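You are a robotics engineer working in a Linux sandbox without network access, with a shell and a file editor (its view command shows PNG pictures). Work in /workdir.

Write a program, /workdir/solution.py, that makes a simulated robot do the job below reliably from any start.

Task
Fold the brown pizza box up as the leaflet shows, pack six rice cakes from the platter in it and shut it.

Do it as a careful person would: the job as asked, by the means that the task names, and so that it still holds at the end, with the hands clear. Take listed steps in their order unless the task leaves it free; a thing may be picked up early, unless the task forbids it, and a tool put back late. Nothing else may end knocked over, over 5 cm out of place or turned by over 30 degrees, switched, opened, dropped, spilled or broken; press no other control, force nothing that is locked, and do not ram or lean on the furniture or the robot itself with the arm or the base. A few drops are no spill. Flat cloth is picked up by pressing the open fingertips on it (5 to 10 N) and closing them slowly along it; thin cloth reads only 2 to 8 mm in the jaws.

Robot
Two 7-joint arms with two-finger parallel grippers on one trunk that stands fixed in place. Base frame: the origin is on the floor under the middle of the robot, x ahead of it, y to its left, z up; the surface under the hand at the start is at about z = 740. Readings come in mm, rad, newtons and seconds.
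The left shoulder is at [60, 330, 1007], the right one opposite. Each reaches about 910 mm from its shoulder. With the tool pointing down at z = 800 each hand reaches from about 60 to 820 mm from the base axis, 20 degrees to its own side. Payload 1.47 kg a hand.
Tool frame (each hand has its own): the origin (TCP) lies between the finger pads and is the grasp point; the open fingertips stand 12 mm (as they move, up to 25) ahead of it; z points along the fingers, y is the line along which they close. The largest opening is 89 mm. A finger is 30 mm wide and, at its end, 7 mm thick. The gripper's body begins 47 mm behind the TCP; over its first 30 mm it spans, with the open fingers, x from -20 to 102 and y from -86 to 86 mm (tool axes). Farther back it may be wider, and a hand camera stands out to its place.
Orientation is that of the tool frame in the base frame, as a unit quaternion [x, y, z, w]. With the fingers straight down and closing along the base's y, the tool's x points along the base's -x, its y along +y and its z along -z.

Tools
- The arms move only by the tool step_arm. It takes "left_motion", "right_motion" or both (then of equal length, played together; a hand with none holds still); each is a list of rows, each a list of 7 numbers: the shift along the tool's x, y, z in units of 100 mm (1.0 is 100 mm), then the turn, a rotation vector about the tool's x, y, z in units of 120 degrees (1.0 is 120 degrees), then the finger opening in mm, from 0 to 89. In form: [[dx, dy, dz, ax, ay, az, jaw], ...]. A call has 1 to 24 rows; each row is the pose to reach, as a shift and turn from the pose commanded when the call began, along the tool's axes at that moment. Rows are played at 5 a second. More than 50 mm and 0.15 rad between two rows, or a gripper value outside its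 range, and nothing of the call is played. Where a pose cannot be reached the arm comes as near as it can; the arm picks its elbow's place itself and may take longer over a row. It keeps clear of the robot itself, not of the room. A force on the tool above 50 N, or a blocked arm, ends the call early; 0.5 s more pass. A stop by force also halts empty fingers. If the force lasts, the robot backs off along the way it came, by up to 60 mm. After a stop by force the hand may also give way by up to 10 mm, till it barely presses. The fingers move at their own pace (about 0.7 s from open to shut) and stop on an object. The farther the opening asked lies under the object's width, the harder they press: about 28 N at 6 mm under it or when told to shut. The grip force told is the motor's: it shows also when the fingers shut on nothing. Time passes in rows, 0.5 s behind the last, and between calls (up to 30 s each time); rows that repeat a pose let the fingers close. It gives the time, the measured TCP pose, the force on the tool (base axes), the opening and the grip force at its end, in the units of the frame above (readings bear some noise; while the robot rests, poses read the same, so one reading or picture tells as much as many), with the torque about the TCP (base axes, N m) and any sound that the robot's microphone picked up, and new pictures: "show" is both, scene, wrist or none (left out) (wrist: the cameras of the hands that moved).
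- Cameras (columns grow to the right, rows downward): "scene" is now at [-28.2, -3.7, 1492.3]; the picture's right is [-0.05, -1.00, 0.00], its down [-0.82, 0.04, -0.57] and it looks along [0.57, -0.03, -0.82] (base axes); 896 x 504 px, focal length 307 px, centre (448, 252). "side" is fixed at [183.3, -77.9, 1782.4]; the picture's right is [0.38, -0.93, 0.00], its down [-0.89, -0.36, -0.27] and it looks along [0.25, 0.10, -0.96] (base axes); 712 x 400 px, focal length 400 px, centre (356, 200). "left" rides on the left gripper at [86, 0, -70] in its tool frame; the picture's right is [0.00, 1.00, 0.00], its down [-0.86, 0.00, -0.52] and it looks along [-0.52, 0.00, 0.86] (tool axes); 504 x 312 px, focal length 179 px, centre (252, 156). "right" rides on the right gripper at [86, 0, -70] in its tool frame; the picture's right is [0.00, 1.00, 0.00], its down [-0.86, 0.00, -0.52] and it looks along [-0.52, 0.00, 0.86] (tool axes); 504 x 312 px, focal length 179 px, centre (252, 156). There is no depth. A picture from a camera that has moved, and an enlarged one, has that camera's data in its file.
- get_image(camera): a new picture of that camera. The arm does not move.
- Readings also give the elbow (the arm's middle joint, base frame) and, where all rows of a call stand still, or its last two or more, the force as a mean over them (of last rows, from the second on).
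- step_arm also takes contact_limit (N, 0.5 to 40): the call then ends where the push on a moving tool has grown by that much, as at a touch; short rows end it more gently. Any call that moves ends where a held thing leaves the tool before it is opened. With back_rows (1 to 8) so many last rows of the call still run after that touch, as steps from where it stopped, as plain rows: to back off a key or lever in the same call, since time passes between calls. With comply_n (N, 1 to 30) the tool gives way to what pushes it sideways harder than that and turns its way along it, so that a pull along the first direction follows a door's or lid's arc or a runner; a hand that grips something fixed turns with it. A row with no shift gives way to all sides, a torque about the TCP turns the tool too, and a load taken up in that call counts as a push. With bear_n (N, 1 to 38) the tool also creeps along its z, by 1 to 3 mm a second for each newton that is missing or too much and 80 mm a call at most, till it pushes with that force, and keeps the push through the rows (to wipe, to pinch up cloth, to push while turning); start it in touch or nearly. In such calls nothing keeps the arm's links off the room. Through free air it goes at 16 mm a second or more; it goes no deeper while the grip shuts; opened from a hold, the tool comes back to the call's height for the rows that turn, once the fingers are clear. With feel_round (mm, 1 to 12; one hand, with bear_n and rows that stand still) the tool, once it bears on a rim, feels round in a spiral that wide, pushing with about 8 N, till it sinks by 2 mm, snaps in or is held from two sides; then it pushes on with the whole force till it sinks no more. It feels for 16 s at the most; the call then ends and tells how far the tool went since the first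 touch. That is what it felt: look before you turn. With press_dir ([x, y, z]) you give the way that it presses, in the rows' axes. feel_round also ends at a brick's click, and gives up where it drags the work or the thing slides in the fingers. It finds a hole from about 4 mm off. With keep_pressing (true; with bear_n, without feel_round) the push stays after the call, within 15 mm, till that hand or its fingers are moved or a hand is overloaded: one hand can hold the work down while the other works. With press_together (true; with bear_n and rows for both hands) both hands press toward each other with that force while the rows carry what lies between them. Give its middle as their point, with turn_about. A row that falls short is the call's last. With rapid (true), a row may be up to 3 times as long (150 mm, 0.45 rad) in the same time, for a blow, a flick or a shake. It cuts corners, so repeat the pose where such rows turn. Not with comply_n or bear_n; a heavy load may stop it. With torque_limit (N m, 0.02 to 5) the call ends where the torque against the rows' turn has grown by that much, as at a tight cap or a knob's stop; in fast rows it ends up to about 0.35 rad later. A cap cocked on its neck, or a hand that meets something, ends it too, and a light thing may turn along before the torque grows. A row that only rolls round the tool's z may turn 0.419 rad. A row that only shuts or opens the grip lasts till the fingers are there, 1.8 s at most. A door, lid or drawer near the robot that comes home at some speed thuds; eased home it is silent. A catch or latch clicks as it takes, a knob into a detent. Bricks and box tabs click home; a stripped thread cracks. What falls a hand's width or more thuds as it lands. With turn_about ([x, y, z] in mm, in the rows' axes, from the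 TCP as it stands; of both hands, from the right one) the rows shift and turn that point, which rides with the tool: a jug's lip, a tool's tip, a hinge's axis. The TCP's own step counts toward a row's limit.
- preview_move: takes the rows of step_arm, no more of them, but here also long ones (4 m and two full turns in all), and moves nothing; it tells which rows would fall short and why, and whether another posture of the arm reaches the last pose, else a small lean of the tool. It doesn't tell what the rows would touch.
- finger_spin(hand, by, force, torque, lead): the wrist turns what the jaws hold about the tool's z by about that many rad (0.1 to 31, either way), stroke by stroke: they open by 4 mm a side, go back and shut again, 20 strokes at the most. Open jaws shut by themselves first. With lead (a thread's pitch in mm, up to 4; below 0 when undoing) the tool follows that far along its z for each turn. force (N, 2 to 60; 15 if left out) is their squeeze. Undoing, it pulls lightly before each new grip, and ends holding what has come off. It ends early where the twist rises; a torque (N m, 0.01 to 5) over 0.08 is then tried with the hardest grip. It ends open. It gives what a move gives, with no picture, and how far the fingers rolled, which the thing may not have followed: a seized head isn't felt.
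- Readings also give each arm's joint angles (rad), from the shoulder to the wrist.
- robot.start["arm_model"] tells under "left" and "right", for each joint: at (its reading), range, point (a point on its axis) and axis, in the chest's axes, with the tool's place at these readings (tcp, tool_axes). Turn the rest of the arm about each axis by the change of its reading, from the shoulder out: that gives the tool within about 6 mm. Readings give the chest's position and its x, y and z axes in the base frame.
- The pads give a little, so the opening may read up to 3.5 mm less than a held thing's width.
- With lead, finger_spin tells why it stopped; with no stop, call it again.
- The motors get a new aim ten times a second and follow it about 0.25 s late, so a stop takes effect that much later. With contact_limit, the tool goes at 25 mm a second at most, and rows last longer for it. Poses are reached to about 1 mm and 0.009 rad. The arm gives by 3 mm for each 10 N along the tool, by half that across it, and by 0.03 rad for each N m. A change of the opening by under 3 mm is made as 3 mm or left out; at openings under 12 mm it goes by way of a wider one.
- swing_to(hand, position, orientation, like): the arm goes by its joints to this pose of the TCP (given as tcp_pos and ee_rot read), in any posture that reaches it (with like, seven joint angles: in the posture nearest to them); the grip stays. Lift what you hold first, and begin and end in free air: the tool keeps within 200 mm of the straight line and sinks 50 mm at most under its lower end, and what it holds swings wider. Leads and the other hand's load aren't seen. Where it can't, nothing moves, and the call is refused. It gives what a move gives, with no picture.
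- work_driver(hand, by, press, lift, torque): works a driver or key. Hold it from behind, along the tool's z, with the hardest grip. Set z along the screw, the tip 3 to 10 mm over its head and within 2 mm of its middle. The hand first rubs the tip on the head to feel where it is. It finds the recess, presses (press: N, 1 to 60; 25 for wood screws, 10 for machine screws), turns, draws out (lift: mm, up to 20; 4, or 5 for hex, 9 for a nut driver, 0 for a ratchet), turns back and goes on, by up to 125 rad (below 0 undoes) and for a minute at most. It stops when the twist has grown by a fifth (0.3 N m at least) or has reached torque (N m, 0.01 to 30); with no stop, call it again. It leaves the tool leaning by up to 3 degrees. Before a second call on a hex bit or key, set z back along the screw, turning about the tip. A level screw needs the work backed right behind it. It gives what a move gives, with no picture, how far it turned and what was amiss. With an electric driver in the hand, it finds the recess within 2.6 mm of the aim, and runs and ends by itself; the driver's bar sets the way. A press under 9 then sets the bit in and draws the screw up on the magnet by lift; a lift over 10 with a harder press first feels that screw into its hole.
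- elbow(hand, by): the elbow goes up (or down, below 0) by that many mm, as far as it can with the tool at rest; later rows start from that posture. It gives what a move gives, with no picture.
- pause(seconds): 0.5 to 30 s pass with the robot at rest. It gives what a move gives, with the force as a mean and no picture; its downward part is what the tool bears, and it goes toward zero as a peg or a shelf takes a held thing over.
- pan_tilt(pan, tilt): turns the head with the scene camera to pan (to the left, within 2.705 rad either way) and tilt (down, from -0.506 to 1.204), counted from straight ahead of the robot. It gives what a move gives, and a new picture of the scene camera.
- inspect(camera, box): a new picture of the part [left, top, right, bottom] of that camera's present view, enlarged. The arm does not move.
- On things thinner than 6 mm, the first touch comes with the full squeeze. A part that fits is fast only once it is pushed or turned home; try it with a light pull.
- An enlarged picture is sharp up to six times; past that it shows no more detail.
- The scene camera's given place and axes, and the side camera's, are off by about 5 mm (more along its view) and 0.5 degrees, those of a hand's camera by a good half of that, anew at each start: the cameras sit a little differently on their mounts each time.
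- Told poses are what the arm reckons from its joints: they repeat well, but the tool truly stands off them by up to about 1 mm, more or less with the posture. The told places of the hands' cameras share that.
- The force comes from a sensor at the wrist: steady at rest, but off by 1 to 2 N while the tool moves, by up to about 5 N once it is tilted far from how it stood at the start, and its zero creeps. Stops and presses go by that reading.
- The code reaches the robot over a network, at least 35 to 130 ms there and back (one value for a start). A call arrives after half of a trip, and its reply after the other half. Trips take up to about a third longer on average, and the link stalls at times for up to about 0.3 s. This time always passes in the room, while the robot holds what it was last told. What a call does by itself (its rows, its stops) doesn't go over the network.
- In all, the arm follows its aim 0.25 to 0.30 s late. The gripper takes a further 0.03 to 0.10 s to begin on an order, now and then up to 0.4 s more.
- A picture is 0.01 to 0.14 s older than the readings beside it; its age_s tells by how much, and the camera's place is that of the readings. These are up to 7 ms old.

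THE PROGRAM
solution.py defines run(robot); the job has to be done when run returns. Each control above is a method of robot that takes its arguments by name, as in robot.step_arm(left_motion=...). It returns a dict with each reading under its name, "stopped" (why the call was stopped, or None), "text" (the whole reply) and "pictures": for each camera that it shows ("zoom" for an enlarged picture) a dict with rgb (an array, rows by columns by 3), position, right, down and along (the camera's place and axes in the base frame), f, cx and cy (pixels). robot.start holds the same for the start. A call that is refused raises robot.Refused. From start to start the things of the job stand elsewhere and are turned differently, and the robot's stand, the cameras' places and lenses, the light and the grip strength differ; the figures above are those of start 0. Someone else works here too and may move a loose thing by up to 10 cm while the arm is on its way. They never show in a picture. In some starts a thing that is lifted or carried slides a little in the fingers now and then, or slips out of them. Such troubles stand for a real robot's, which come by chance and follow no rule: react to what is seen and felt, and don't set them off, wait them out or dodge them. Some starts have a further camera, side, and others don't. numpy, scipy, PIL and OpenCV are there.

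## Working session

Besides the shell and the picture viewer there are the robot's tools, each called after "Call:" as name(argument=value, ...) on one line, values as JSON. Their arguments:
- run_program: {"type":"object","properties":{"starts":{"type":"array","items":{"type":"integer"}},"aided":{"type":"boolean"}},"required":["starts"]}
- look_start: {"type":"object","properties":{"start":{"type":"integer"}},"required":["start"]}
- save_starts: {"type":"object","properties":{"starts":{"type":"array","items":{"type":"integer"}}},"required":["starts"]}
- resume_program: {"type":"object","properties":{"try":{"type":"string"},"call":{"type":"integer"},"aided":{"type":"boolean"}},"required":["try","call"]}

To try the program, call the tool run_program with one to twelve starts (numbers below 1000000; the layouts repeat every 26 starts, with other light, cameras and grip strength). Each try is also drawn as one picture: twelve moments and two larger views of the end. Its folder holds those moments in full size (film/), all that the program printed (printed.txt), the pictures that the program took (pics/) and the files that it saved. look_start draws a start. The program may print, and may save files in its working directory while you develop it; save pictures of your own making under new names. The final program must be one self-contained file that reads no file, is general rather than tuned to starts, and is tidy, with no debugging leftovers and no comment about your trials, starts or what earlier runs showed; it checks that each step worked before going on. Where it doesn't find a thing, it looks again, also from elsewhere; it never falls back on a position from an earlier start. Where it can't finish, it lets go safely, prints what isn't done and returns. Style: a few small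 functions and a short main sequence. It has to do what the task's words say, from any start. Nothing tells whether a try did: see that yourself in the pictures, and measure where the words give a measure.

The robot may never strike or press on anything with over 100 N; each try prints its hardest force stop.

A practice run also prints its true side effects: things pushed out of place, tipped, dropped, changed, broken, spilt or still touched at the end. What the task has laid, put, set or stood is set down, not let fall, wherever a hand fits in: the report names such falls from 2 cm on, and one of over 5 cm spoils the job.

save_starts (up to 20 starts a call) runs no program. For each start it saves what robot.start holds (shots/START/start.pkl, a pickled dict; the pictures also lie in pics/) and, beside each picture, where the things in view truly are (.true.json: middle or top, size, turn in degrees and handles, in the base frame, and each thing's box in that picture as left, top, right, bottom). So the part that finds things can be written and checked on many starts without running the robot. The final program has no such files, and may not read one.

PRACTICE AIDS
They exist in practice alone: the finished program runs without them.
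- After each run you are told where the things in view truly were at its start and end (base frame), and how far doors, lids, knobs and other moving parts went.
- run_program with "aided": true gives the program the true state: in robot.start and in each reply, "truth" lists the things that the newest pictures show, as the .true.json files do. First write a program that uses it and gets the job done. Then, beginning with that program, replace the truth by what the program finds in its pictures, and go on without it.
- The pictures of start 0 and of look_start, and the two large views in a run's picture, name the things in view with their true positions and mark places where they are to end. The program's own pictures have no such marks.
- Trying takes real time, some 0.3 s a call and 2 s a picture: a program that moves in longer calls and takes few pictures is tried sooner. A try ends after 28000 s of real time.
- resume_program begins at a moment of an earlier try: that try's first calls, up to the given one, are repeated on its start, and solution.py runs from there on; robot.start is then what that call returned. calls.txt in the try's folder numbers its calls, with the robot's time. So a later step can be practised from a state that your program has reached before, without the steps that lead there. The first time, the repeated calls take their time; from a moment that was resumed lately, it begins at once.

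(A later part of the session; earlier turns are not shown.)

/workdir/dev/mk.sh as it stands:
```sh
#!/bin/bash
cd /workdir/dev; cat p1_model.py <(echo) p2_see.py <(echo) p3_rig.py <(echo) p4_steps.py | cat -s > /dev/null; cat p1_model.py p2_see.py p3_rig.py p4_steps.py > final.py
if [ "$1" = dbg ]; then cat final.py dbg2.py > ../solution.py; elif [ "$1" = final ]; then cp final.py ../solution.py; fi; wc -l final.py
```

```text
truly, at the start (base frame, mm): brown pizza box middle [600.0, 116.0, 741.0], turned 0.0 degrees; rice cake middle [675.0, -242.0, 758.0], turned -89.0 degrees; brown pizza box inside top [600.0, 118.0, 743.0], turned 0.0 degrees; rice cake middle [600.0, -168.0, 758.0], turned -94.0 degrees; rice cake middle [525.0, -242.0, 758.0], turned -87.0 degrees; rice cake middle [675.0, -168.0, 758.0], turned -89.0 degrees; rice cake middle [525.0, -168.0, 758.0], turned -87.0 degrees; rice cake middle [600.0, -242.0, 758.0], turned -94.0 degrees; brown pizza box left side middle [488.0, 116.0, 741.0], turned to 0.0 degrees (shut 90.0, open 0.0); brown pizza box left back ear middle [489.0, 233.0, 741.0], turned to 0.0 degrees (shut 90.0, open 0.0); brown pizza box left front ear middle [488.0, -1.0, 741.0], turned to -0.0 degrees (shut 90.0, open 0.0); brown pizza box back wall middle [600.0, 233.0, 741.0], turned to -0.0 degrees (shut 90.0, open 0.0); brown pizza box left lid wing middle [498.0, 348.0, 741.0], turned to 0.0 degrees (shut 90.0, open 0.0); brown pizza box front wall middle [600.0, 0.0, 741.0], turned to -0.0 degrees (shut 90.0, open 0.0); platter middle [600.0, -205.0, 746.0], turned -90.0 degrees; brown pizza box wall top middle [600.0, -29.0, 741.0], turned to -0.0 degrees (shut 90.0, open 0.0)
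truly, at the end (base frame, mm): brown pizza box middle [500.0, -18.0, 741.0], turned 0.0 degrees; rice cake middle [451.0, 24.0, 757.0], turned -90.0 degrees; brown pizza box inside top [500.0, -16.0, 743.0], turned 0.0 degrees; rice cake middle [450.0, -47.0, 757.0], turned -90.0 degrees; rice cake middle [500.0, 23.0, 757.0], turned -90.0 degrees; rice cake middle [499.0, -47.0, 757.0], turned -90.0 degrees; rice cake middle [549.0, 23.0, 757.0], turned -90.0 degrees; rice cake middle [547.0, -47.0, 757.0], turned -90.0 degrees; brown pizza box wall top middle [500.0, -106.0, 792.0], turned to 86.8 degrees (shut 90.0, open 0.0); brown pizza box lid flap middle [500.0, -99.0, 771.0], turned to 85.8 degrees (shut 90.0, open 0.0); brown pizza box front wall middle [500.0, -110.0, 767.0], turned to 89.5 degrees (shut 90.0, open 0.0); brown pizza box inner wall middle [500.0, -103.0, 767.0], turned to 93.7 degrees (shut 90.0, open 0.0); brown pizza box right front ear middle [557.0, -107.0, 767.0], turned to 89.6 degrees (shut 90.0, open 0.0); brown pizza box left front ear middle [442.0, -106.0, 767.0], turned to 89.6 degrees (shut 90.0, open 0.0); brown pizza box lid middle [500.0, -11.0, 791.0], turned to 92.5 degrees (shut 90.0, open 0.0); brown pizza box right lid wing middle [581.0, -14.0, 772.0], turned to 92.6 degrees (shut 90.0, open 0.0)
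truly, parts that move: brown pizza box left side turns from 90 (shut) to 0 (open) degrees: 0 at the start, 0 to 146 on the way, 88.9 at the end; brown pizza box left back ear turns from 90 (shut) to 0 (open) degrees: 0 at the start, -27.4 to 170.8 on the way, 91.5 at the end; brown pizza box left front ear turns from 90 (shut) to 0 (open) degrees: -0 at the start, -27.4 to 170.3 on the way, 89.6 at the end; brown pizza box back wall turns from 90 (shut) to 0 (open) degrees: -0 at the start, -0.1 to 90.5 on the way, 87.5 at the end; brown pizza box left lid wing turns from 90 (shut) to 0 (open) degrees: 0 at the start, 0 to 172 on the way, 94.4 at the end; brown pizza box front wall turns from 90 (shut) to 0 (open) degrees: -0 at the start, -0 to 90.7 on the way, 89.5 at the end; brown pizza box wall top turns from 90 (shut) to 0 (open) degrees: -0 at the start, -0 to 98 on the way, 86.8 at the end; brown pizza box lid turns from 90 (shut) to 0 (open) degrees: 0 at the start, -1.7 to 92.5 on the way, 92.5 at the end

start 214: the program ran to its end; ended at 548 s after 313 calls; force stops 0; side effects: none; picture: runs/028_start214/film.png
truly, at the start (base frame, mm): brown pizza box middle [600.0, 116.0, 741.0], turned 0.0 degrees; rice cake middle [675.0, -242.0, 758.0], turned -89.0 degrees; brown pizza box inside top [600.0, 118.0, 743.0], turned 0.0 degrees; rice cake middle [600.0, -168.0, 758.0], turned -94.0 degrees; rice cake middle [675.0, -168.0, 758.0], turned -89.0 degrees; rice cake middle [525.0, -168.0, 758.0], turned -87.0 degrees; rice cake middle [525.0, -242.0, 758.0], turned -87.0 degrees; rice cake middle [600.0, -242.0, 758.0], turned -94.0 degrees; brown pizza box left side middle [488.0, 116.0, 741.0], turned to 0.0 degrees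 (shut 90.0, open 0.0); brown pizza box left back ear middle [489.0, 233.0, 741.0], turned to 0.0 degrees (shut 90.0, open 0.0); brown pizza box left front ear middle [488.0, -1.0, 741.0], turned to -0.0 degrees (shut 90.0, open 0.0); brown pizza box back wall middle [600.0, 233.0, 741.0], turned to -0.0 degrees (shut 90.0, open 0.0); brown pizza box front wall middle [600.0, 0.0, 741.0], turned to -0.0 degrees (shut 90.0, open 0.0); brown pizza box left lid wing middle [498.0, 348.0, 741.0], turned to 0.0 degrees (shut 90.0, open 0.0); brown pizza box wall top middle [600.0, -29.0, 741.0], turned to -0.0 degrees (shut 90.0, open 0.0); brown pizza box inner wall middle [600.0, -57.0, 741.0], turned to 0.0 degrees (shut 90.0, open 0.0)
truly, at the end (base frame, mm): brown pizza box middle [500.0, -7.0, 741.0], turned 0.0 degrees; rice cake middle [451.0, 31.0, 757.0], turned -90.0 degrees; brown pizza box inside top [500.0, -5.0, 743.0], turned 0.0 degrees; rice cake middle [449.0, -39.0, 757.0], turned -90.0 degrees; rice cake middle [500.0, 30.0, 757.0], turned -90.0 degrees; rice cake middle [500.0, -38.0, 757.0], turned -90.0 degrees; rice cake middle [549.0, 31.0, 757.0], turned -90.0 degrees; rice cake middle [548.0, -38.0, 757.0], turned -90.0 degrees; brown pizza box wall top middle [500.0, -95.0, 792.0], turned to 86.2 degrees (shut 90.0, open 0.0); brown pizza box lid flap middle [500.0, -87.0, 771.0], turned to 85.9 degrees (shut 90.0, open 0.0); brown pizza box front wall middle [500.0, -98.0, 767.0], turned to 89.5 degrees (shut 90.0, open 0.0); brown pizza box inner wall middle [500.0, -92.0, 767.0], turned to 94.3 degrees (shut 90.0, open 0.0); brown pizza box right front ear middle [558.0, -95.0, 767.0], turned to 89.6 degrees (shut 90.0, open 0.0); brown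 pizza box left front ear middle [443.0, -95.0, 767.0], turned to 89.6 degrees (shut 90.0, open 0.0); brown pizza box lid middle [500.0, 1.0, 792.0], turned to 92.4 degrees (shut 90.0, open 0.0); brown pizza box right lid wing middle [582.0, -3.0, 772.0], turned to 92.7 degrees (shut 90.0, open 0.0)
truly, parts that move: brown pizza box left side turns from 90 (shut) to 0 (open) degrees: 0 at the start, 0 to 146.8 on the way, 88.9 at the end; brown pizza box left back ear turns from 90 (shut) to 0 (open) degrees: 0 at the start, -27.9 to 171.6 on the way, 89.7 at the end; brown pizza box left front ear turns from 90 (shut) to 0 (open) degrees: -0 at the start, -28 to 169.1 on the way, 89.6 at the end; brown pizza box back wall turns from 90 (shut) to 0 (open) degrees: -0 at the start, -0.2 to 90.5 on the way, 87.5 at the end; brown pizza box front wall turns from 90 (shut) to 0 (open) degrees: -0 at the start, -0 to 90.7 on the way, 89.5 at the end; brown pizza box left lid wing turns from 90 (shut) to 0 (open) degrees: 0 at the start, 0 to 170.6 on the way, 93.7 at the end; brown pizza box wall top turns from 90 (shut) to 0 (open) degrees: -0 at the start, -0 to 98.2 on the way, 86.2 at the end; brown pizza box inner wall turns from 90 (shut) to 0 (open) degrees: 0 at the start, 0 to 106.9 on the way, 94.3 at the end

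start 216: the program ran to its end; ended at 556 s after 314 calls; force stops 0; side effects: none; picture: runs/028_start216/film.png
truly, at the start (base frame, mm): brown pizza box middle [600.0, 116.0, 741.0], turned 0.0 degrees; rice cake middle [525.0, -168.0, 758.0], turned -87.0 degrees; brown pizza box inside top [600.0, 118.0, 743.0], turned 0.0 degrees; rice cake middle [600.0, -242.0, 758.0], turned -94.0 degrees; rice cake middle [525.0, -242.0, 758.0], turned -87.0 degrees; rice cake middle [675.0, -242.0, 758.0], turned -89.0 degrees; rice cake middle [675.0, -168.0, 758.0], turned -89.0 degrees; rice cake middle [600.0, -168.0, 758.0], turned -94.0 degrees; brown pizza box left side middle [488.0, 116.0, 741.0], turned to 0.0 degrees (shut 90.0, open 0.0); brown pizza box left front ear middle [488.0, -1.0, 741.0], turned to -0.0 degrees (shut 90.0, open 0.0); brown pizza box left back ear middle [489.0, 233.0, 741.0], turned to 0.0 degrees (shut 90.0, open 0.0); brown pizza box front wall middle [600.0, 0.0, 741.0], turned to -0.0 degrees (shut 90.0, open 0.0); brown pizza box wall top middle [600.0, -29.0, 741.0], turned to -0.0 degrees (shut 90.0, open 0.0); brown pizza box inner wall middle [600.0, -57.0, 741.0], turned to 0.0 degrees (shut 90.0, open 0.0); brown pizza box back wall middle [600.0, 233.0, 741.0], turned to -0.0 degrees (shut 90.0, open 0.0); brown pizza box right side middle [712.0, 116.0, 741.0], turned to 0.0 degrees (shut 90.0, open 0.0)
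truly, at the end (base frame, mm): brown pizza box middle [498.0, -23.0, 741.0], turned 0.0 degrees; rice cake middle [451.0, 17.0, 757.0], turned -90.0 degrees; brown pizza box inside top [498.0, -21.0, 743.0], turned 0.0 degrees; rice cake middle [449.0, -53.0, 757.0], turned -90.0 degrees; rice cake middle [498.0, 16.0, 757.0], turned -90.0 degrees; rice cake middle [499.0, -53.0, 757.0], turned -90.0 degrees; rice cake middle [547.0, 16.0, 757.0], turned -90.0 degrees; rice cake middle [547.0, -53.0, 757.0], turned -90.0 degrees; brown pizza box wall top middle [497.0, -111.0, 792.0], turned to 89.6 degrees (shut 90.0, open 0.0); brown pizza box lid flap middle [498.0, -103.0, 771.0], turned to 86.6 degrees (shut 90.0, open 0.0); brown pizza box front wall middle [497.0, -115.0, 767.0], turned to 89.4 degrees (shut 90.0, open 0.0); brown pizza box inner wall middle [498.0, -108.0, 767.0], turned to 90.0 degrees (shut 90.0, open 0.0); brown pizza box right front ear middle [555.0, -111.0, 767.0], turned to 89.6 degrees (shut 90.0, open 0.0); brown pizza box left front ear middle [440.0, -111.0, 767.0], turned to 89.6 degrees (shut 90.0, open 0.0); brown pizza box lid middle [498.0, -16.0, 791.0], turned to 92.6 degrees (shut 90.0, open 0.0); platter middle [600.0, -205.0, 746.0], turned -90.0 degrees
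truly, parts that move: brown pizza box left side turns from 90 (shut) to 0 (open) degrees: 0 at the start, 0 to 145.9 on the way, 89.1 at the end; brown pizza box left front ear turns from 90 (shut) to 0 (open) degrees: -0 at the start, -27.3 to 170.8 on the way, 89.6 at the end; brown pizza box left back ear turns from 90 (shut) to 0 (open) degrees: 0 at the start, -27.2 to 170.7 on the way, 89.1 at the end; brown pizza box front wall turns from 90 (shut) to 0 (open) degrees: -0 at the start, -0 to 90.7 on the way, 89.4 at the end; brown pizza box wall top turns from 90 (shut) to 0 (open) degrees: -0 at the start, -0 to 98.1 on the way, 89.6 at the end; brown pizza box inner wall turns from 90 (shut) to 0 (open) degrees: 0 at the start, 0 to 107.2 on the way, 90 at the end; brown pizza box back wall turns from 90 (shut) to 0 (open) degrees: -0 at the start, -0.2 to 90.5 on the way, 87.5 at the end; brown pizza box right side turns from 90 (shut) to 0 (open) degrees: 0 at the start, 0 to 146.7 on the way, 89.1 at the end

start 218: the program ran to its end; ended at 556 s after 323 calls; force stops 0; side effects: none; picture: runs/028_start218/film.png
truly, at the start (base frame, mm): brown pizza box middle [600.0, 116.0, 741.0], turned 0.0 degrees; rice cake middle [600.0, -168.0, 758.0], turned -94.0 degrees; brown pizza box inside top [600.0, 118.0, 743.0], turned 0.0 degrees; rice cake middle [525.0, -168.0, 758.0], turned -87.0 degrees; rice cake middle [675.0, -242.0, 758.0], turned -89.0 degrees; rice cake middle [525.0, -242.0, 758.0], turned -87.0 degrees; rice cake middle [600.0, -242.0, 758.0], turned -94.0 degrees; rice cake middle [675.0, -168.0, 758.0], turned -89.0 degrees; brown pizza box left side middle [488.0, 116.0, 741.0], turned to 0.0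 degrees (shut 90.0, open 0.0); brown pizza box left front ear middle [488.0, -1.0, 741.0], turned to -0.0 degrees (shut 90.0, open 0.0); platter middle [600.0, -205.0, 746.0], turned -90.0 degrees; brown pizza box left back ear middle [489.0, 233.0, 741.0], turned to 0.0 degrees (shut 90.0, open 0.0); brown pizza box front wall middle [600.0, 0.0, 741.0], turned to -0.0 degrees (shut 90.0, open 0.0); brown pizza box inner wall middle [600.0, -57.0, 741.0], turned to 0.0 degrees (shut 90.0, open 0.0); brown pizza box wall top middle [600.0, -29.0, 741.0], turned to -0.0 degrees (shut 90.0, open 0.0); brown pizza box back wall middle [600.0, 233.0, 741.0], turned to -0.0 degrees (shut 90.0, open 0.0)
truly, at the end (base frame, mm): brown pizza box middle [501.0, -7.0, 741.0], turned 0.0 degrees; rice cake middle [453.0, 30.0, 757.0], turned -91.0 degrees; brown pizza box inside top [501.0, -5.0, 743.0], turned 0.0 degrees; rice cake middle [451.0, -38.0, 757.0], turned -90.0 degrees; rice cake middle [501.0, 30.0, 757.0], turned -90.0 degrees; rice cake middle [501.0, -39.0, 757.0], turned -90.0 degrees; rice cake middle [551.0, 30.0, 757.0], turned -90.0 degrees; rice cake middle [550.0, -40.0, 757.0], turned -90.0 degrees; brown pizza box wall top middle [501.0, -96.0, 792.0], turned to 85.8 degrees (shut 90.0, open 0.0); brown pizza box lid flap middle [501.0, -88.0, 771.0], turned to 85.9 degrees (shut 90.0, open 0.0); brown pizza box front wall middle [501.0, -99.0, 767.0], turned to 89.5 degrees (shut 90.0, open 0.0); brown pizza box inner wall middle [501.0, -92.0, 767.0], turned to 94.7 degrees (shut 90.0, open 0.0); brown pizza box right front ear middle [559.0, -96.0, 767.0], turned to 89.6 degrees (shut 90.0, open 0.0); brown pizza box left front ear middle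 [443.0, -95.0, 767.0], turned to 89.6 degrees (shut 90.0, open 0.0); brown pizza box lid middle [501.0, 0.0, 792.0], turned to 92.4 degrees (shut 90.0, open 0.0); brown pizza box right lid wing middle [582.0, -4.0, 772.0], turned to 93.5 degrees (shut 90.0, open 0.0)
truly, parts that move: brown pizza box left side turns from 90 (shut) to 0 (open) degrees: 0 at the start, 0 to 147 on the way, 88.8 at the end; brown pizza box left front ear turns from 90 (shut) to 0 (open) degrees: -0 at the start, -28.9 to 169.8 on the way, 89.6 at the end; brown pizza box left back ear turns from 90 (shut) to 0 (open) degrees: 0 at the start, -28.8 to 169.4 on the way, 88.3 at the end; brown pizza box front wall turns from 90 (shut) to 0 (open) degrees: -0 at the start, -0 to 90.7 on the way, 89.5 at the end; brown pizza box inner wall turns from 90 (shut) to 0 (open) degrees: 0 at the start, 0 to 110.1 on the way, 94.7 at the end; brown pizza box wall top turns from 90 (shut) to 0 (open) degrees: -0 at the start, -0 to 98 on the way, 85.8 at the end; brown pizza box back wall turns from 90 (shut) to 0 (open) degrees: -0 at the start, -0.4 to 90.5 on the way, 87.5 at the end; brown pizza box lid turns from 90 (shut) to 0 (open) degrees: 0 at the start, -1.6 to 92.5 on the way, 92.4 at the end

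start 221: the program ran to its end; ended at 556 s after 311 calls; force stops 0; side effects: none; picture: runs/028_start221/film.png
truly, at the start (base frame, mm): brown pizza box middle [600.0, 116.0, 741.0], turned 0.0 degrees; rice cake middle [600.0, -168.0, 758.0], turned -94.0 degrees; brown pizza box inside top [600.0, 118.0, 743.0], turned 0.0 degrees; rice cake middle [675.0, -242.0, 758.0], turned -89.0 degrees; rice cake middle [600.0, -242.0, 758.0], turned -94.0 degrees; rice cake middle [525.0, -168.0, 758.0], turned -87.0 degrees; rice cake middle [675.0, -168.0, 758.0], turned -89.0 degrees; rice cake middle [525.0, -242.0, 758.0], turned -87.0 degrees; brown pizza box left side middle [488.0, 116.0, 741.0], turned to 0.0 degrees (shut 90.0, open 0.0); brown pizza box left back ear middle [489.0, 233.0, 741.0], turned to 0.0 degrees (shut 90.0, open 0.0); brown pizza box left front ear middle [488.0, -1.0, 741.0], turned to -0.0 degrees (shut 90.0, open 0.0); brown pizza box back wall middle [600.0, 233.0, 741.0], turned to -0.0 degrees (shut 90.0, open 0.0); brown pizza box left lid wing middle [498.0, 348.0, 741.0], turned to 0.0 degrees (shut 90.0, open 0.0); brown pizza box front wall middle [600.0, 0.0, 741.0], turned to -0.0 degrees (shut 90.0, open 0.0); brown pizza box wall top middle [600.0, -29.0, 741.0], turned to -0.0 degrees (shut 90.0, open 0.0); brown pizza box lid middle [600.0, 345.0, 741.0], turned to 0.0 degrees (shut 90.0, open 0.0)
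truly, at the end (base frame, mm): brown pizza box middle [502.0, -8.0, 741.0], turned 0.0 degrees; rice cake middle [454.0, 28.0, 757.0], turned -90.0 degrees; brown pizza box inside top [502.0, -7.0, 743.0], turned 0.0 degrees; rice cake middle [453.0, -41.0, 757.0], turned -90.0 degrees; rice cake middle [501.0, 28.0, 757.0], turned -90.0 degrees; rice cake middle [502.0, -41.0, 757.0], turned -90.0 degrees; rice cake middle [552.0, 28.0, 757.0], turned -90.0 degrees; rice cake middle [552.0, -41.0, 757.0], turned -90.0 degrees; brown pizza box wall top middle [502.0, -97.0, 792.0], turned to 84.5 degrees (shut 90.0, open 0.0); brown pizza box lid flap middle [502.0, -89.0, 771.0], turned to 85.9 degrees (shut 90.0, open 0.0); brown pizza box front wall middle [502.0, -100.0, 767.0], turned to 89.5 degrees (shut 90.0, open 0.0); brown pizza box inner wall middle [502.0, -94.0, 767.0], turned to 95.9 degrees (shut 90.0, open 0.0); brown pizza box right front ear middle [560.0, -97.0, 767.0], turned to 89.6 degrees (shut 90.0, open 0.0); brown pizza box left front ear middle [444.0, -97.0, 767.0], turned to 89.6 degrees (shut 90.0, open 0.0); brown pizza box lid middle [502.0, -1.0, 792.0], turned to 92.4 degrees (shut 90.0, open 0.0); brown pizza box right lid wing middle [583.0, -5.0, 772.0], turned to 92.8 degrees (shut 90.0, open 0.0)
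truly, parts that move: brown pizza box left side turns from 90 (shut) to 0 (open) degrees: 0 at the start, 0 to 146.7 on the way, 88.9 at the end; brown pizza box left back ear turns from 90 (shut) to 0 (open) degrees: 0 at the start, -27.9 to 171.6 on the way, 89.8 at the end; brown pizza box left front ear turns from 90 (shut) to 0 (open) degrees: -0 at the start, -27.9 to 171.9 on the way, 89.6 at the end; brown pizza box back wall turns from 90 (shut) to 0 (open) degrees: -0 at the start, -0.1 to 90.5 on the way, 87.5 at the end; brown pizza box left lid wing turns from 90 (shut) to 0 (open) degrees: 0 at the start, 0 to 169.1 on the way, 92.9 at the end; brown pizza box front wall turns from 90 (shut) to 0 (open) degrees: -0 at the start, -0 to 90.6 on the way, 89.5 at the end; brown pizza box wall top turns from 90 (shut) to 0 (open) degrees: -0 at the start, -0 to 98.1 on the way, 84.5 at the end; brown pizza box lid turns from 90 (shut) to 0 (open) degrees: 0 at the start, -1.9 to 92.4 on the way, 92.4 at the end

start 222: the program ran to its end; ended at 74 s after 57 calls; force stops 0; side effects: none; picture: runs/028_start222/film.png
truly, at the start (base frame, mm): brown pizza box middle [600.0, 116.0, 741.0], turned 0.0 degrees; rice cake middle [600.0, -242.0, 758.0], turned -94.0 degrees; brown pizza box inside top [600.0, 118.0, 743.0], turned 0.0 degrees; rice cake middle [675.0, -242.0, 758.0], turned -89.0 degrees; rice cake middle [675.0, -168.0, 758.0], turned -89.0 degrees; rice cake middle [525.0, -242.0, 758.0], turned -87.0 degrees; rice cake middle [525.0, -168.0, 758.0], turned -87.0 degrees; rice cake middle [600.0, -168.0, 758.0], turned -94.0 degrees; brown pizza box left side middle [488.0, 116.0, 741.0], turned to 0.0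 degrees (shut 90.0, open 0.0); brown pizza box left back ear middle [489.0, 233.0, 741.0], turned to 0.0 degrees (shut 90.0, open 0.0); brown pizza box left front ear middle [488.0, -1.0, 741.0], turned to -0.0 degrees (shut 90.0, open 0.0); platter middle [600.0, -205.0, 746.0], turned -90.0 degrees; brown pizza box back wall middle [600.0, 233.0, 741.0], turned to -0.0 degrees (shut 90.0, open 0.0); brown pizza box front wall middle [600.0, 0.0, 741.0], turned to -0.0 degrees (shut 90.0, open 0.0); brown pizza box left lid wing middle [498.0, 348.0, 741.0], turned to 0.0 degrees (shut 90.0, open 0.0); brown pizza box wall top middle [600.0, -29.0, 741.0], turned to -0.0 degrees (shut 90.0, open 0.0)
truly, at the end (base frame, mm): brown pizza box middle [451.0, 91.0, 742.0], turned 4.0 degrees; rice cake middle [600.0, -242.0, 758.0], turned -94.0 degrees; brown pizza box inside top [451.0, 93.0, 743.0], turned 4.0 degrees; rice cake middle [675.0, -242.0, 758.0], turned -89.0 degrees; rice cake middle [675.0, -168.0, 758.0], turned -89.0 degrees; rice cake middle [525.0, -242.0, 758.0], turned -87.0 degrees; rice cake middle [525.0, -168.0, 758.0], turned -87.0 degrees; rice cake middle [600.0, -168.0, 758.0], turned -94.0 degrees; brown pizza box front wall middle [460.0, -25.0, 742.0], turned to -0.0 degrees (shut 90.0, open 0.0); brown pizza box wall top middle [462.0, -54.0, 742.0], turned to 0.0 degrees (shut 90.0, open 0.0); brown pizza box back wall middle [442.0, 208.0, 742.0], turned to -0.0 degrees (shut 90.0, open 0.0); brown pizza box inner wall middle [464.0, -82.0, 742.0], turned to 0.0 degrees (shut 90.0, open 0.0); brown pizza box right front ear middle [571.0, -18.0, 742.0], turned to 0.0 degrees (shut 90.0, open 0.0); brown pizza box right back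 ear middle [553.0, 215.0, 742.0], turned to 0.0 degrees (shut 90.0, open 0.0); brown pizza box lid middle [434.0, 319.0, 742.0], turned to 0.0 degrees (shut 90.0, open 0.0); brown pizza box left front ear middle [349.0, -34.0, 741.0], turned to -0.0 degrees (shut 90.0, open 0.0)
truly, parts that move: brown pizza box left side turns from 90 (shut) to 0 (open) degrees: 0 at the start, 0 to 0 on the way, -0 at the end; brown pizza box left back ear turns from 90 (shut) to 0 (open) degrees: 0 at the start, 0 to 0 on the way, 0 at the end; brown pizza box left front ear turns from 90 (shut) to 0 (open) degrees: -0 at the start, -0 to -0 on the way, -0 at the end; brown pizza box back wall turns from 90 (shut) to 0 (open) degrees: -0 at the start, -0 to -0 on the way, -0 at the end; brown pizza box front wall turns from 90 (shut) to 0 (open) degrees: -0 at the start, -0 to -0 on the way, -0 at the end; brown pizza box left lid wing turns from 90 (shut) to 0 (open) degrees: 0 at the start, 0 to 0 on the way, 0 at the end; brown pizza box wall top turns from 90 (shut) to 0 (open) degrees: -0 at the start, -0 to -0 on the way, 0 at the end; brown pizza box lid turns from 90 (shut) to 0 (open) degrees: 0 at the start, 0 to 0 on the way, 0 at the end
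Not done: bring the blank to the table's edge; start the far side wall; fold the near side wall; fold the far side wall; fold the far back ear; fold the near back ear; fold the far front ear; fold the near front ear; raise the front wall; crease the front wall's top; roll the inner wall in; seat its tabs; raise the back wall and the lid; start the far wing; fold the far wing; fold the near wing; fold the flap; pack six rice cakes; shut the lid

start 223: the program ran to its end; ended at 526 s after 310 calls; force stops 0; side effects: none; picture: runs/028_start223/film.png
truly, at the start (base frame, mm): brown pizza box middle [600.0, 116.0, 741.0], turned 0.0 degrees; rice cake middle [525.0, -242.0, 758.0], turned -87.0 degrees; brown pizza box inside top [600.0, 118.0, 743.0], turned 0.0 degrees; rice cake middle [675.0, -168.0, 758.0], turned -89.0 degrees; rice cake middle [675.0, -242.0, 758.0], turned -89.0 degrees; rice cake middle [600.0, -242.0, 758.0], turned -94.0 degrees; rice cake middle [525.0, -168.0, 758.0], turned -87.0 degrees; rice cake middle [600.0, -168.0, 758.0], turned -94.0 degrees; brown pizza box left side middle [488.0, 116.0, 741.0], turned to 0.0 degrees (shut 90.0, open 0.0); platter middle [600.0, -205.0, 746.0], turned -90.0 degrees; brown pizza box left back ear middle [489.0, 233.0, 741.0], turned to 0.0 degrees (shut 90.0, open 0.0); brown pizza box left front ear middle [488.0, -1.0, 741.0], turned to -0.0 degrees (shut 90.0, open 0.0); brown pizza box inner wall middle [600.0, -57.0, 741.0], turned to 0.0 degrees (shut 90.0, open 0.0); brown pizza box back wall middle [600.0, 233.0, 741.0], turned to -0.0 degrees (shut 90.0, open 0.0); brown pizza box left lid wing middle [498.0, 348.0, 741.0], turned to 0.0 degrees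 (shut 90.0, open 0.0); brown pizza box front wall middle [600.0, 0.0, 741.0], turned to -0.0 degrees (shut 90.0, open 0.0)
truly, at the end (base frame, mm): brown pizza box middle [498.0, -14.0, 741.0], turned 0.0 degrees; rice cake middle [447.0, 28.0, 757.0], turned -89.0 degrees; brown pizza box inside top [497.0, -12.0, 743.0], turned 0.0 degrees; rice cake middle [447.0, -42.0, 757.0], turned -89.0 degrees; rice cake middle [497.0, 28.0, 757.0], turned -90.0 degrees; rice cake middle [496.0, -42.0, 757.0], turned -89.0 degrees; rice cake middle [544.0, 30.0, 757.0], turned -90.0 degrees; rice cake middle [546.0, -41.0, 757.0], turned -89.0 degrees; brown pizza box wall top middle [498.0, -102.0, 792.0], turned to 86.2 degrees (shut 90.0, open 0.0); brown pizza box lid flap middle [498.0, -94.0, 771.0], turned to 85.9 degrees (shut 90.0, open 0.0); brown pizza box front wall middle [498.0, -105.0, 767.0], turned to 89.5 degrees (shut 90.0, open 0.0); brown pizza box inner wall middle [498.0, -99.0, 767.0], turned to 94.3 degrees (shut 90.0, open 0.0); brown pizza box right front ear middle [555.0, -102.0, 767.0], turned to 89.6 degrees (shut 90.0, open 0.0); brown pizza box left front ear middle [440.0, -102.0, 767.0], turned to 89.6 degrees (shut 90.0, open 0.0); brown pizza box lid middle [497.0, -6.0, 792.0], turned to 92.5 degrees (shut 90.0, open 0.0); brown pizza box right lid wing middle [579.0, -9.0, 772.0], turned to 91.8 degrees (shut 90.0, open 0.0)
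truly, parts that move: brown pizza box left side turns from 90 (shut) to 0 (open) degrees: 0 at the start, 0 to 146 on the way, 88.9 at the end; brown pizza box left back ear turns from 90 (shut) to 0 (open) degrees: 0 at the start, -27.4 to 171.5 on the way, 91.3 at the end; brown pizza box left front ear turns from 90 (shut) to 0 (open) degrees: -0 at the start, -27.5 to 169.5 on the way, 89.6 at the end; brown pizza box inner wall turns from 90 (shut) to 0 (open) degrees: 0 at the start, -0.9 to 107.6 on the way, 94.3 at the end; brown pizza box back wall turns from 90 (shut) to 0 (open) degrees: -0 at the start, -0.1 to 90.5 on the way, 87.5 at the end; brown pizza box left lid wing turns from 90 (shut) to 0 (open) degrees: 0 at the start, 0 to 168.9 on the way, 92.5 at the end; brown pizza box front wall turns from 90 (shut) to 0 (open) degrees: -0 at the start, -0 to 90.7 on the way, 89.5 at the end; brown pizza box lid turns from 90 (shut) to 0 (open) degrees: 0 at the start, -1.9 to 92.5 on the way, 92.5 at the end

start 226: the program ran to its end; ended at 565 s after 315 calls; force stops 0; side effects: none; picture: runs/028_start226/film.png
truly, at the start (base frame, mm): brown pizza box middle [600.0, 116.0, 741.0], turned 0.0 degrees; rice cake middle [525.0, -168.0, 758.0], turned -87.0 degrees; brown pizza box inside top [600.0, 118.0, 743.0], turned 0.0 degrees; rice cake middle [525.0, -242.0, 758.0], turned -87.0 degrees; rice cake middle [600.0, -242.0, 758.0], turned -94.0 degrees; rice cake middle [600.0, -168.0, 758.0], turned -94.0 degrees; rice cake middle [675.0, -168.0, 758.0], turned -89.0 degrees; rice cake middle [675.0, -242.0, 758.0], turned -89.0 degrees; brown pizza box left side middle [488.0, 116.0, 741.0], turned to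 0.0 degrees (shut 90.0, open 0.0); brown pizza box left front ear middle [488.0, -1.0, 741.0], turned to -0.0 degrees (shut 90.0, open 0.0); brown pizza box left back ear middle [489.0, 233.0, 741.0], turned to 0.0 degrees (shut 90.0, open 0.0); platter middle [600.0, -205.0, 746.0], turned -90.0 degrees; brown pizza box front wall middle [600.0, 0.0, 741.0], turned to -0.0 degrees (shut 90.0, open 0.0); brown pizza box wall top middle [600.0, -29.0, 741.0], turned to -0.0 degrees (shut 90.0, open 0.0); brown pizza box back wall middle [600.0, 233.0, 741.0], turned to -0.0 degrees (shut 90.0, open 0.0); brown pizza box inner wall middle [600.0, -57.0, 741.0], turned to 0.0 degrees (shut 90.0, open 0.0)
truly, at the end (base frame, mm): brown pizza box middle [500.0, -17.0, 741.0], turned -1.0 degrees; rice cake middle [455.0, 23.0, 757.0], turned -91.0 degrees; brown pizza box inside top [500.0, -15.0, 743.0], turned -1.0 degrees; rice cake middle [452.0, -46.0, 757.0], turned -91.0 degrees; rice cake middle [501.0, 22.0, 757.0], turned -91.0 degrees; rice cake middle [500.0, -47.0, 757.0], turned -91.0 degrees; rice cake middle [552.0, 21.0, 757.0], turned -91.0 degrees; rice cake middle [551.0, -47.0, 757.0], turned -91.0 degrees; brown pizza box wall top middle [499.0, -106.0, 792.0], turned to 88.5 degrees (shut 90.0, open 0.0); brown pizza box lid flap middle [499.0, -98.0, 771.0], turned to 85.9 degrees (shut 90.0, open 0.0); brown pizza box front wall middle [499.0, -109.0, 767.0], turned to 89.5 degrees (shut 90.0, open 0.0); brown pizza box inner wall middle [499.0, -102.0, 767.0], turned to 91.9 degrees (shut 90.0, open 0.0); brown pizza box right front ear middle [557.0, -106.0, 767.0], turned to 89.6 degrees (shut 90.0, open 0.0); brown pizza box left front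 ear middle [442.0, -105.0, 767.0], turned to 89.6 degrees (shut 90.0, open 0.0); brown pizza box lid middle [500.0, -10.0, 791.0], turned to 92.6 degrees (shut 90.0, open 0.0); brown pizza box right lid wing middle [581.0, -14.0, 772.0], turned to 93.9 degrees (shut 90.0, open 0.0)
truly, parts that move: brown pizza box left side turns from 90 (shut) to 0 (open) degrees: 0 at the start, 0 to 146.1 on the way, 88.9 at the end; brown pizza box left front ear turns from 90 (shut) to 0 (open) degrees: -0 at the start, -27.8 to 170.6 on the way, 89.6 at the end; brown pizza box left back ear turns from 90 (shut) to 0 (open) degrees: 0 at the start, -27.8 to 170.1 on the way, 88.8 at the end; brown pizza box front wall turns from 90 (shut) to 0 (open) degrees: -0 at the start, -0 to 90.7 on the way, 89.5 at the end; brown pizza box wall top turns from 90 (shut) to 0 (open) degrees: -0 at the start, -0 to 98.2 on the way, 88.5 at the end; brown pizza box back wall turns from 90 (shut) to 0 (open) degrees: -0 at the start, -0 to 90.5 on the way, 87.5 at the end; brown pizza box inner wall turns from 90 (shut) to 0 (open) degrees: 0 at the start, 0 to 110 on the way, 91.9 at the end; brown pizza box lid turns from 90 (shut) to 0 (open) degrees: 0 at the start, -1.7 to 92.6 on the way, 92.6 at the end

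start 227: the program ran to its end; ended at 531 s after 311 calls; force stops 0; side effects: none; picture: runs/028_start227/film.png
truly, at the start (base frame, mm): brown pizza box middle [600.0, 116.0, 741.0], turned 0.0 degrees; rice cake middle [600.0, -242.0, 758.0], turned -94.0 degrees; brown pizza box inside top [600.0, 118.0, 743.0], turned 0.0 degrees; rice cake middle [675.0, -168.0, 758.0], turned -89.0 degrees; rice cake middle [525.0, -168.0, 758.0], turned -87.0 degrees; rice cake middle [675.0, -242.0, 758.0], turned -89.0 degrees; rice cake middle [600.0, -168.0, 758.0], turned -94.0 degrees; rice cake middle [525.0, -242.0, 758.0], turned -87.0 degrees; brown pizza box left side middle [488.0, 116.0, 741.0], turned to 0.0 degrees (shut 90.0, open 0.0); brown pizza box left back ear middle [489.0, 233.0, 741.0], turned to 0.0 degrees (shut 90.0, open 0.0); brown pizza box left front ear middle [488.0, -1.0, 741.0], turned to -0.0 degrees (shut 90.0, open 0.0); brown pizza box back wall middle [600.0, 233.0, 741.0], turned to -0.0 degrees (shut 90.0, open 0.0); brown pizza box left lid wing middle [498.0, 348.0, 741.0], turned to 0.0 degrees (shut 90.0, open 0.0); brown pizza box front wall middle [600.0, 0.0, 741.0], turned to -0.0 degrees (shut 90.0, open 0.0); brown pizza box wall top middle [600.0, -29.0, 741.0], turned to -0.0 degrees (shut 90.0, open 0.0); platter middle [600.0, -205.0, 746.0], turned -90.0 degrees
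truly, at the end (base frame, mm): brown pizza box middle [497.0, -23.0, 741.0], turned -1.0 degrees; rice cake middle [447.0, 15.0, 757.0], turned -90.0 degrees; brown pizza box inside top [497.0, -22.0, 743.0], turned -1.0 degrees; rice cake middle [446.0, -55.0, 757.0], turned -91.0 degrees; rice cake middle [496.0, 15.0, 757.0], turned -90.0 degrees; rice cake middle [496.0, -56.0, 757.0], turned -91.0 degrees; rice cake middle [546.0, 13.0, 757.0], turned -91.0 degrees; rice cake middle [545.0, -56.0, 757.0], turned -91.0 degrees; brown pizza box wall top middle [496.0, -112.0, 792.0], turned to 87.9 degrees (shut 90.0, open 0.0); brown pizza box lid flap middle [496.0, -104.0, 771.0], turned to 85.9 degrees (shut 90.0, open 0.0); brown pizza box front wall middle [496.0, -115.0, 767.0], turned to 89.5 degrees (shut 90.0, open 0.0); brown pizza box inner wall middle [496.0, -108.0, 767.0], turned to 92.5 degrees (shut 90.0, open 0.0); brown pizza box right front ear middle [553.0, -112.0, 767.0], turned to 89.6 degrees (shut 90.0, open 0.0); brown pizza box left front ear middle [438.0, -111.0, 767.0], turned to 89.6 degrees (shut 90.0, open 0.0); brown pizza box lid middle [497.0, -16.0, 791.0], turned to 92.5 degrees (shut 90.0, open 0.0); platter middle [600.0, -205.0, 746.0], turned -90.0 degrees
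truly, parts that move: brown pizza box left side turns from 90 (shut) to 0 (open) degrees: 0 at the start, 0 to 146.5 on the way, 89 at the end; brown pizza box left back ear turns from 90 (shut) to 0 (open) degrees: 0 at the start, -27.9 to 170.4 on the way, 88.9 at the end; brown pizza box left front ear turns from 90 (shut) to 0 (open) degrees: -0 at the start, -27.9 to 169 on the way, 89.6 at the end; brown pizza box back wall turns from 90 (shut) to 0 (open) degrees: -0 at the start, -0.1 to 90.5 on the way, 87.5 at the end; brown pizza box left lid wing turns from 90 (shut) to 0 (open) degrees: 0 at the start, 0 to 168.9 on the way, 92.6 at the end; brown pizza box front wall turns from 90 (shut) to 0 (open) degrees: -0 at the start, -0 to 90.7 on the way, 89.5 at the end; brown pizza box wall top turns from 90 (shut) to 0 (open) degrees: -0 at the start, -0 to 98.1 on the way, 87.9 at the end; brown pizza box lid turns from 90 (shut) to 0 (open) degrees: 0 at the start, -1.8 to 92.6 on the way, 92.5 at the end
```

View /workdir/runs/028_start210/film.png

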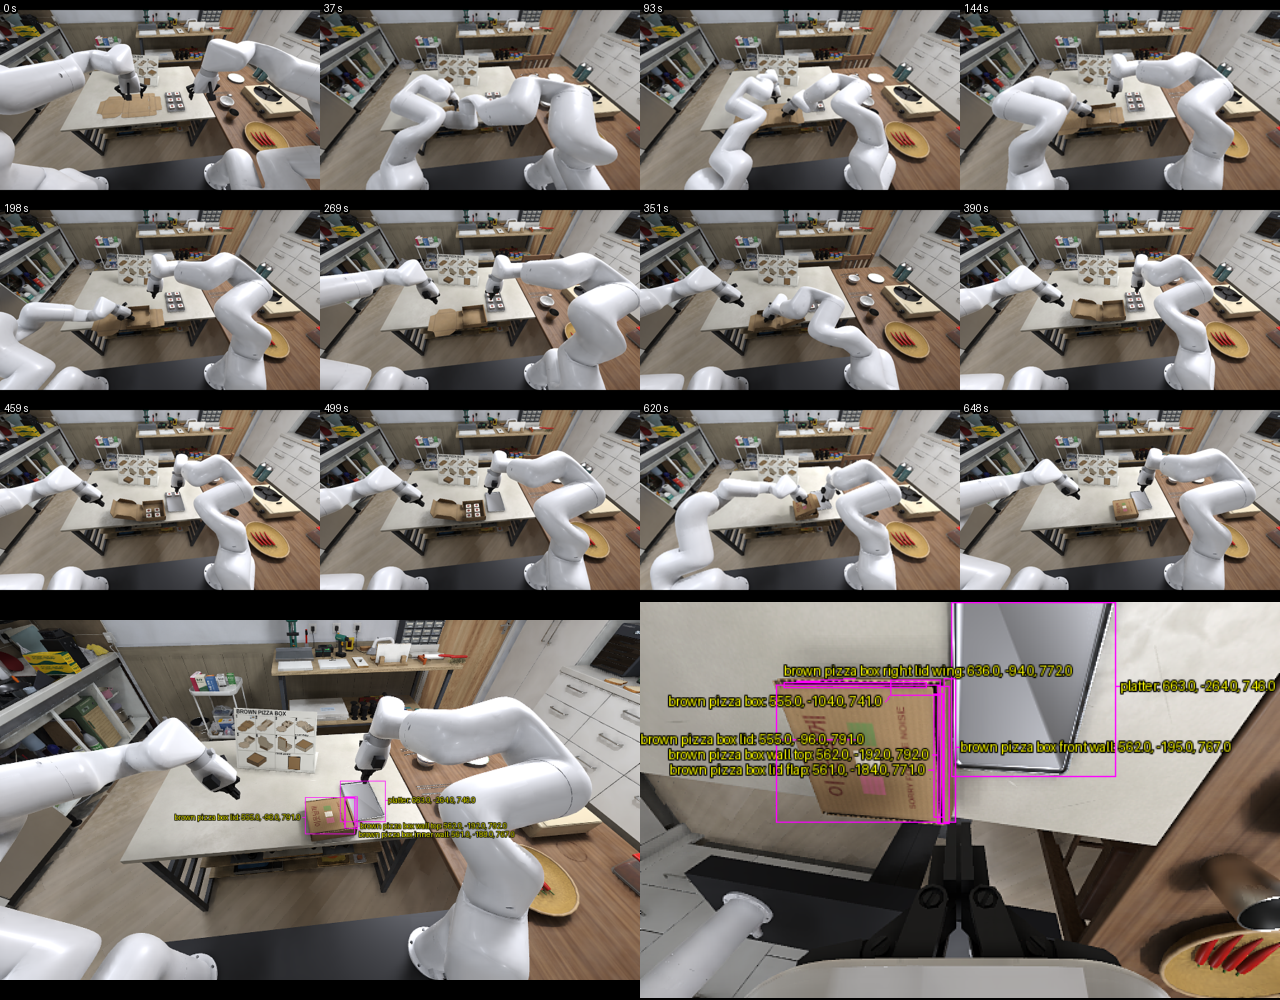

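View /workdir/runs/028_start222/film.png

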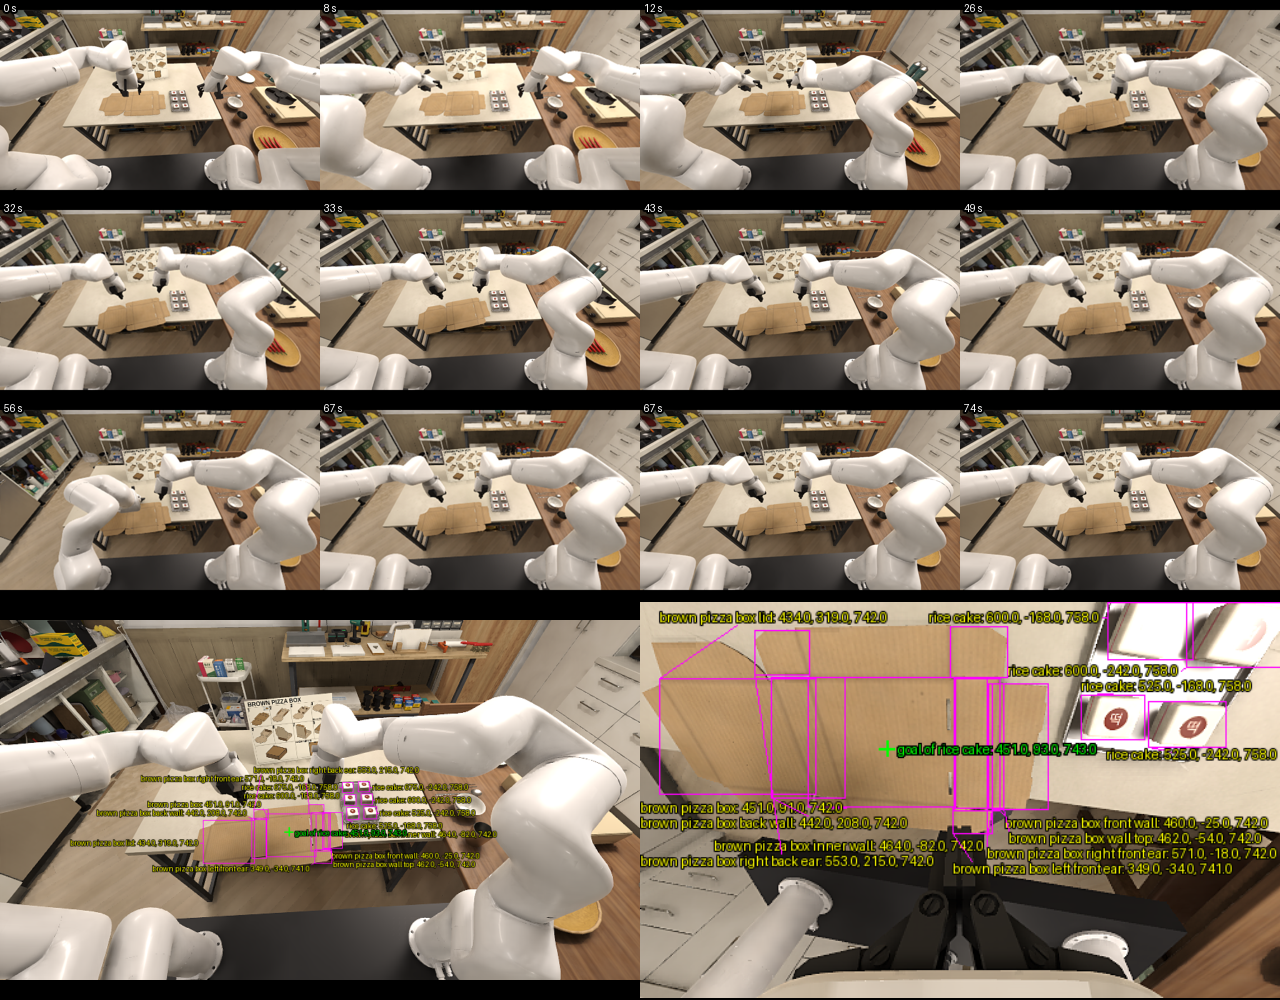

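```bash
cd /workdir/runs; cut -c1-150 028_start222/calls.txt; ls 028_start222/pics | head -80 | tr '\n' ' '
```

```text
1 0.1 s get_image
2 0.2 s get_image
3 0.4 s get_image
4 8.0 s swing_to
5 12.0 s swing_to
6 12.2 s get_image
7 12.3 s get_image
8 12.5 s get_image
9 17.1 s step_arm
10 19.2 s step_arm
11 20.3 s step_arm
12 23.6 s step_arm
13 25.8 s step_arm
14 26.0 s get_image
15 26.1 s get_image
16 26.2 s get_image
17 28.4 s step_arm
18 29.9 s step_arm
19 31.2 s step_arm
20 32.5 s step_arm
21 32.6 s get_image
22 32.8 s get_image
23 32.9 s get_image
24 35.1 s step_arm
25 37.0 s step_arm
26 38.1 s step_arm
27 40.0 s step_arm
28 42.1 s step_arm
29 42.3 s get_image
30 42.4 s get_image
31 42.6 s get_image
32 44.7 s step_arm
33 46.0 s step_arm
34 47.3 s step_arm
35 48.6 s step_arm
36 48.7 s get_image
37 48.9 s get_image
38 49.0 s get_image
39 50.9 s step_arm
40 54.0 s step_arm
41 55.9 s step_arm
42 58.2 s step_arm
43 60.6 s step_arm
44 60.8 s get_image
45 60.9 s get_image
46 61.0 s get_image
47 63.1 s step_arm
48 64.4 s step_arm
49 65.7 s step_arm
50 67.0 s step_arm
51 67.1 s get_image
52 67.3 s get_image
53 67.4 s get_image
54 69.6 s step_arm
55 70.9 s step_arm
56 72.2 s step_arm
57 73.5 s step_arm
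000_left.json 000_left.png 000_right.json 000_right.png 000_scene.json 000_scene.png 000_side.json 000_side.png 001_left.json 001_left.png 002_right.json 002_right.png 003_scene.json 003_scene.png 007_left.json 007_left.png 008_right.json 008_right.png 009_scene.json 009_scene.png 017_left.json 017_left.png 018_right.json 018_right.png 019_scene.json 019_scene.png 025_left.json 025_left.png 026_right.json 026_right.png 027_scene.json 027_scene.png 034_left.json 034_left.png 035_right.json 035_right.png 036_scene.json 036_scene.png 042_left.json 042_left.png 043_right.json 043_right.png 044_scene.json 044_scene.png 051_left.json 051_left.png 052_right.json 052_right.png 053_scene.json 053_scene.png 059_left.json 059_left.png 060_right.json 060_right.png 061_scene.json 061_scene.png 
```

```bash
cd /workdir/dev; ./mk.sh dbg; cat mv.py; sed -n '285,361p' ../runs/028_start210/calls.txt | awk '{printf "%s:%s:%s ", $1,$2,substr($4,1,4)}'
```

```text
1139 final.py
import sys,json,glob,numpy as np
np.set_printoptions(precision=2,suppress=True,linewidth=200)
d=glob.glob(f'/workdir/runs/{sys.argv[1]}*')[0]; a,b=int(sys.argv[2]),int(sys.argv[3]); hs=sys.argv[4] if len(sys.argv)>4 else 'lr'
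for l in map(json.loads,open(d+'/moves.jsonl')):
    if a<=l['n']<=b:
        for h in('left','right'):
            if h[0] in hs and (h[0] in l['rows'] or hs!='lr'):
                print(l['n'],l['t'],h[0],l['rows'].get(h[0]),np.round(l[h+'_tcp_pos']),'F',np.round(l[h+'_wrist_force'],1),'w',l[h+'_gripper_width'],'g',l[h+'_grip_force'],'q',np.array(l[h+'_joint angles']),'el',np.round(l[h+'_elbow']),(l['stopped'] or '')[:30])
285:500.3:get_ 286:503.3:step 287:504.5:step 288:505.4:step 289:506.2:step 290:507.8:step 291:509.0:step 292:514.0:step 293:517.5:step 294:520.8:step 295:522.4:step 296:522.4:get_ 297:522.5:get_ 298:525.0:step 299:528.1:step 300:530.1:step 301:531.3:step 302:534.3:step 303:535.5:step 304:537.8:step 305:539.0:step 306:540.2:step 307:540.3:get_ 308:540.4:get_ 309:540.5:get_ 310:546.0:step 311:547.2:step 312:548.0:step 313:548.8:step 314:551.3:step 315:552.5:step 316:554.3:step 317:557.9:step 318:561.1:step 319:562.7:step 320:562.8:get_ 321:562.9:get_ 322:565.7:step 323:568.5:step 324:570.7:step 325:571.9:step 326:573.1:step 327:575.1:step 328:577.7:paus 329:579.0:step 330:581.5:step 331:584.4:step 332:588.0:paus 333:588.1:get_ 334:588.2:get_ 335:588.3:get_ 336:601.2:step 337:602.4:step 338:603.2:step 339:604.0:step 340:606.7:step 341:607.9:step 342:610.3:step 343:613.9:step 344:617.9:step 345:619.5:step 346:619.7:get_ 347:619.8:get_ 348:622.9:step 349:626.1:step 350:628.3:step 351:629.5:step 352:630.7:step 353:633.4:step 354:636.0:paus 355:637.4:step 356:640.6:step 357:643.7:step 358:647.3:paus 359:647.4:get_ 360:647.5:get_ 361:647.5:get_ 
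```

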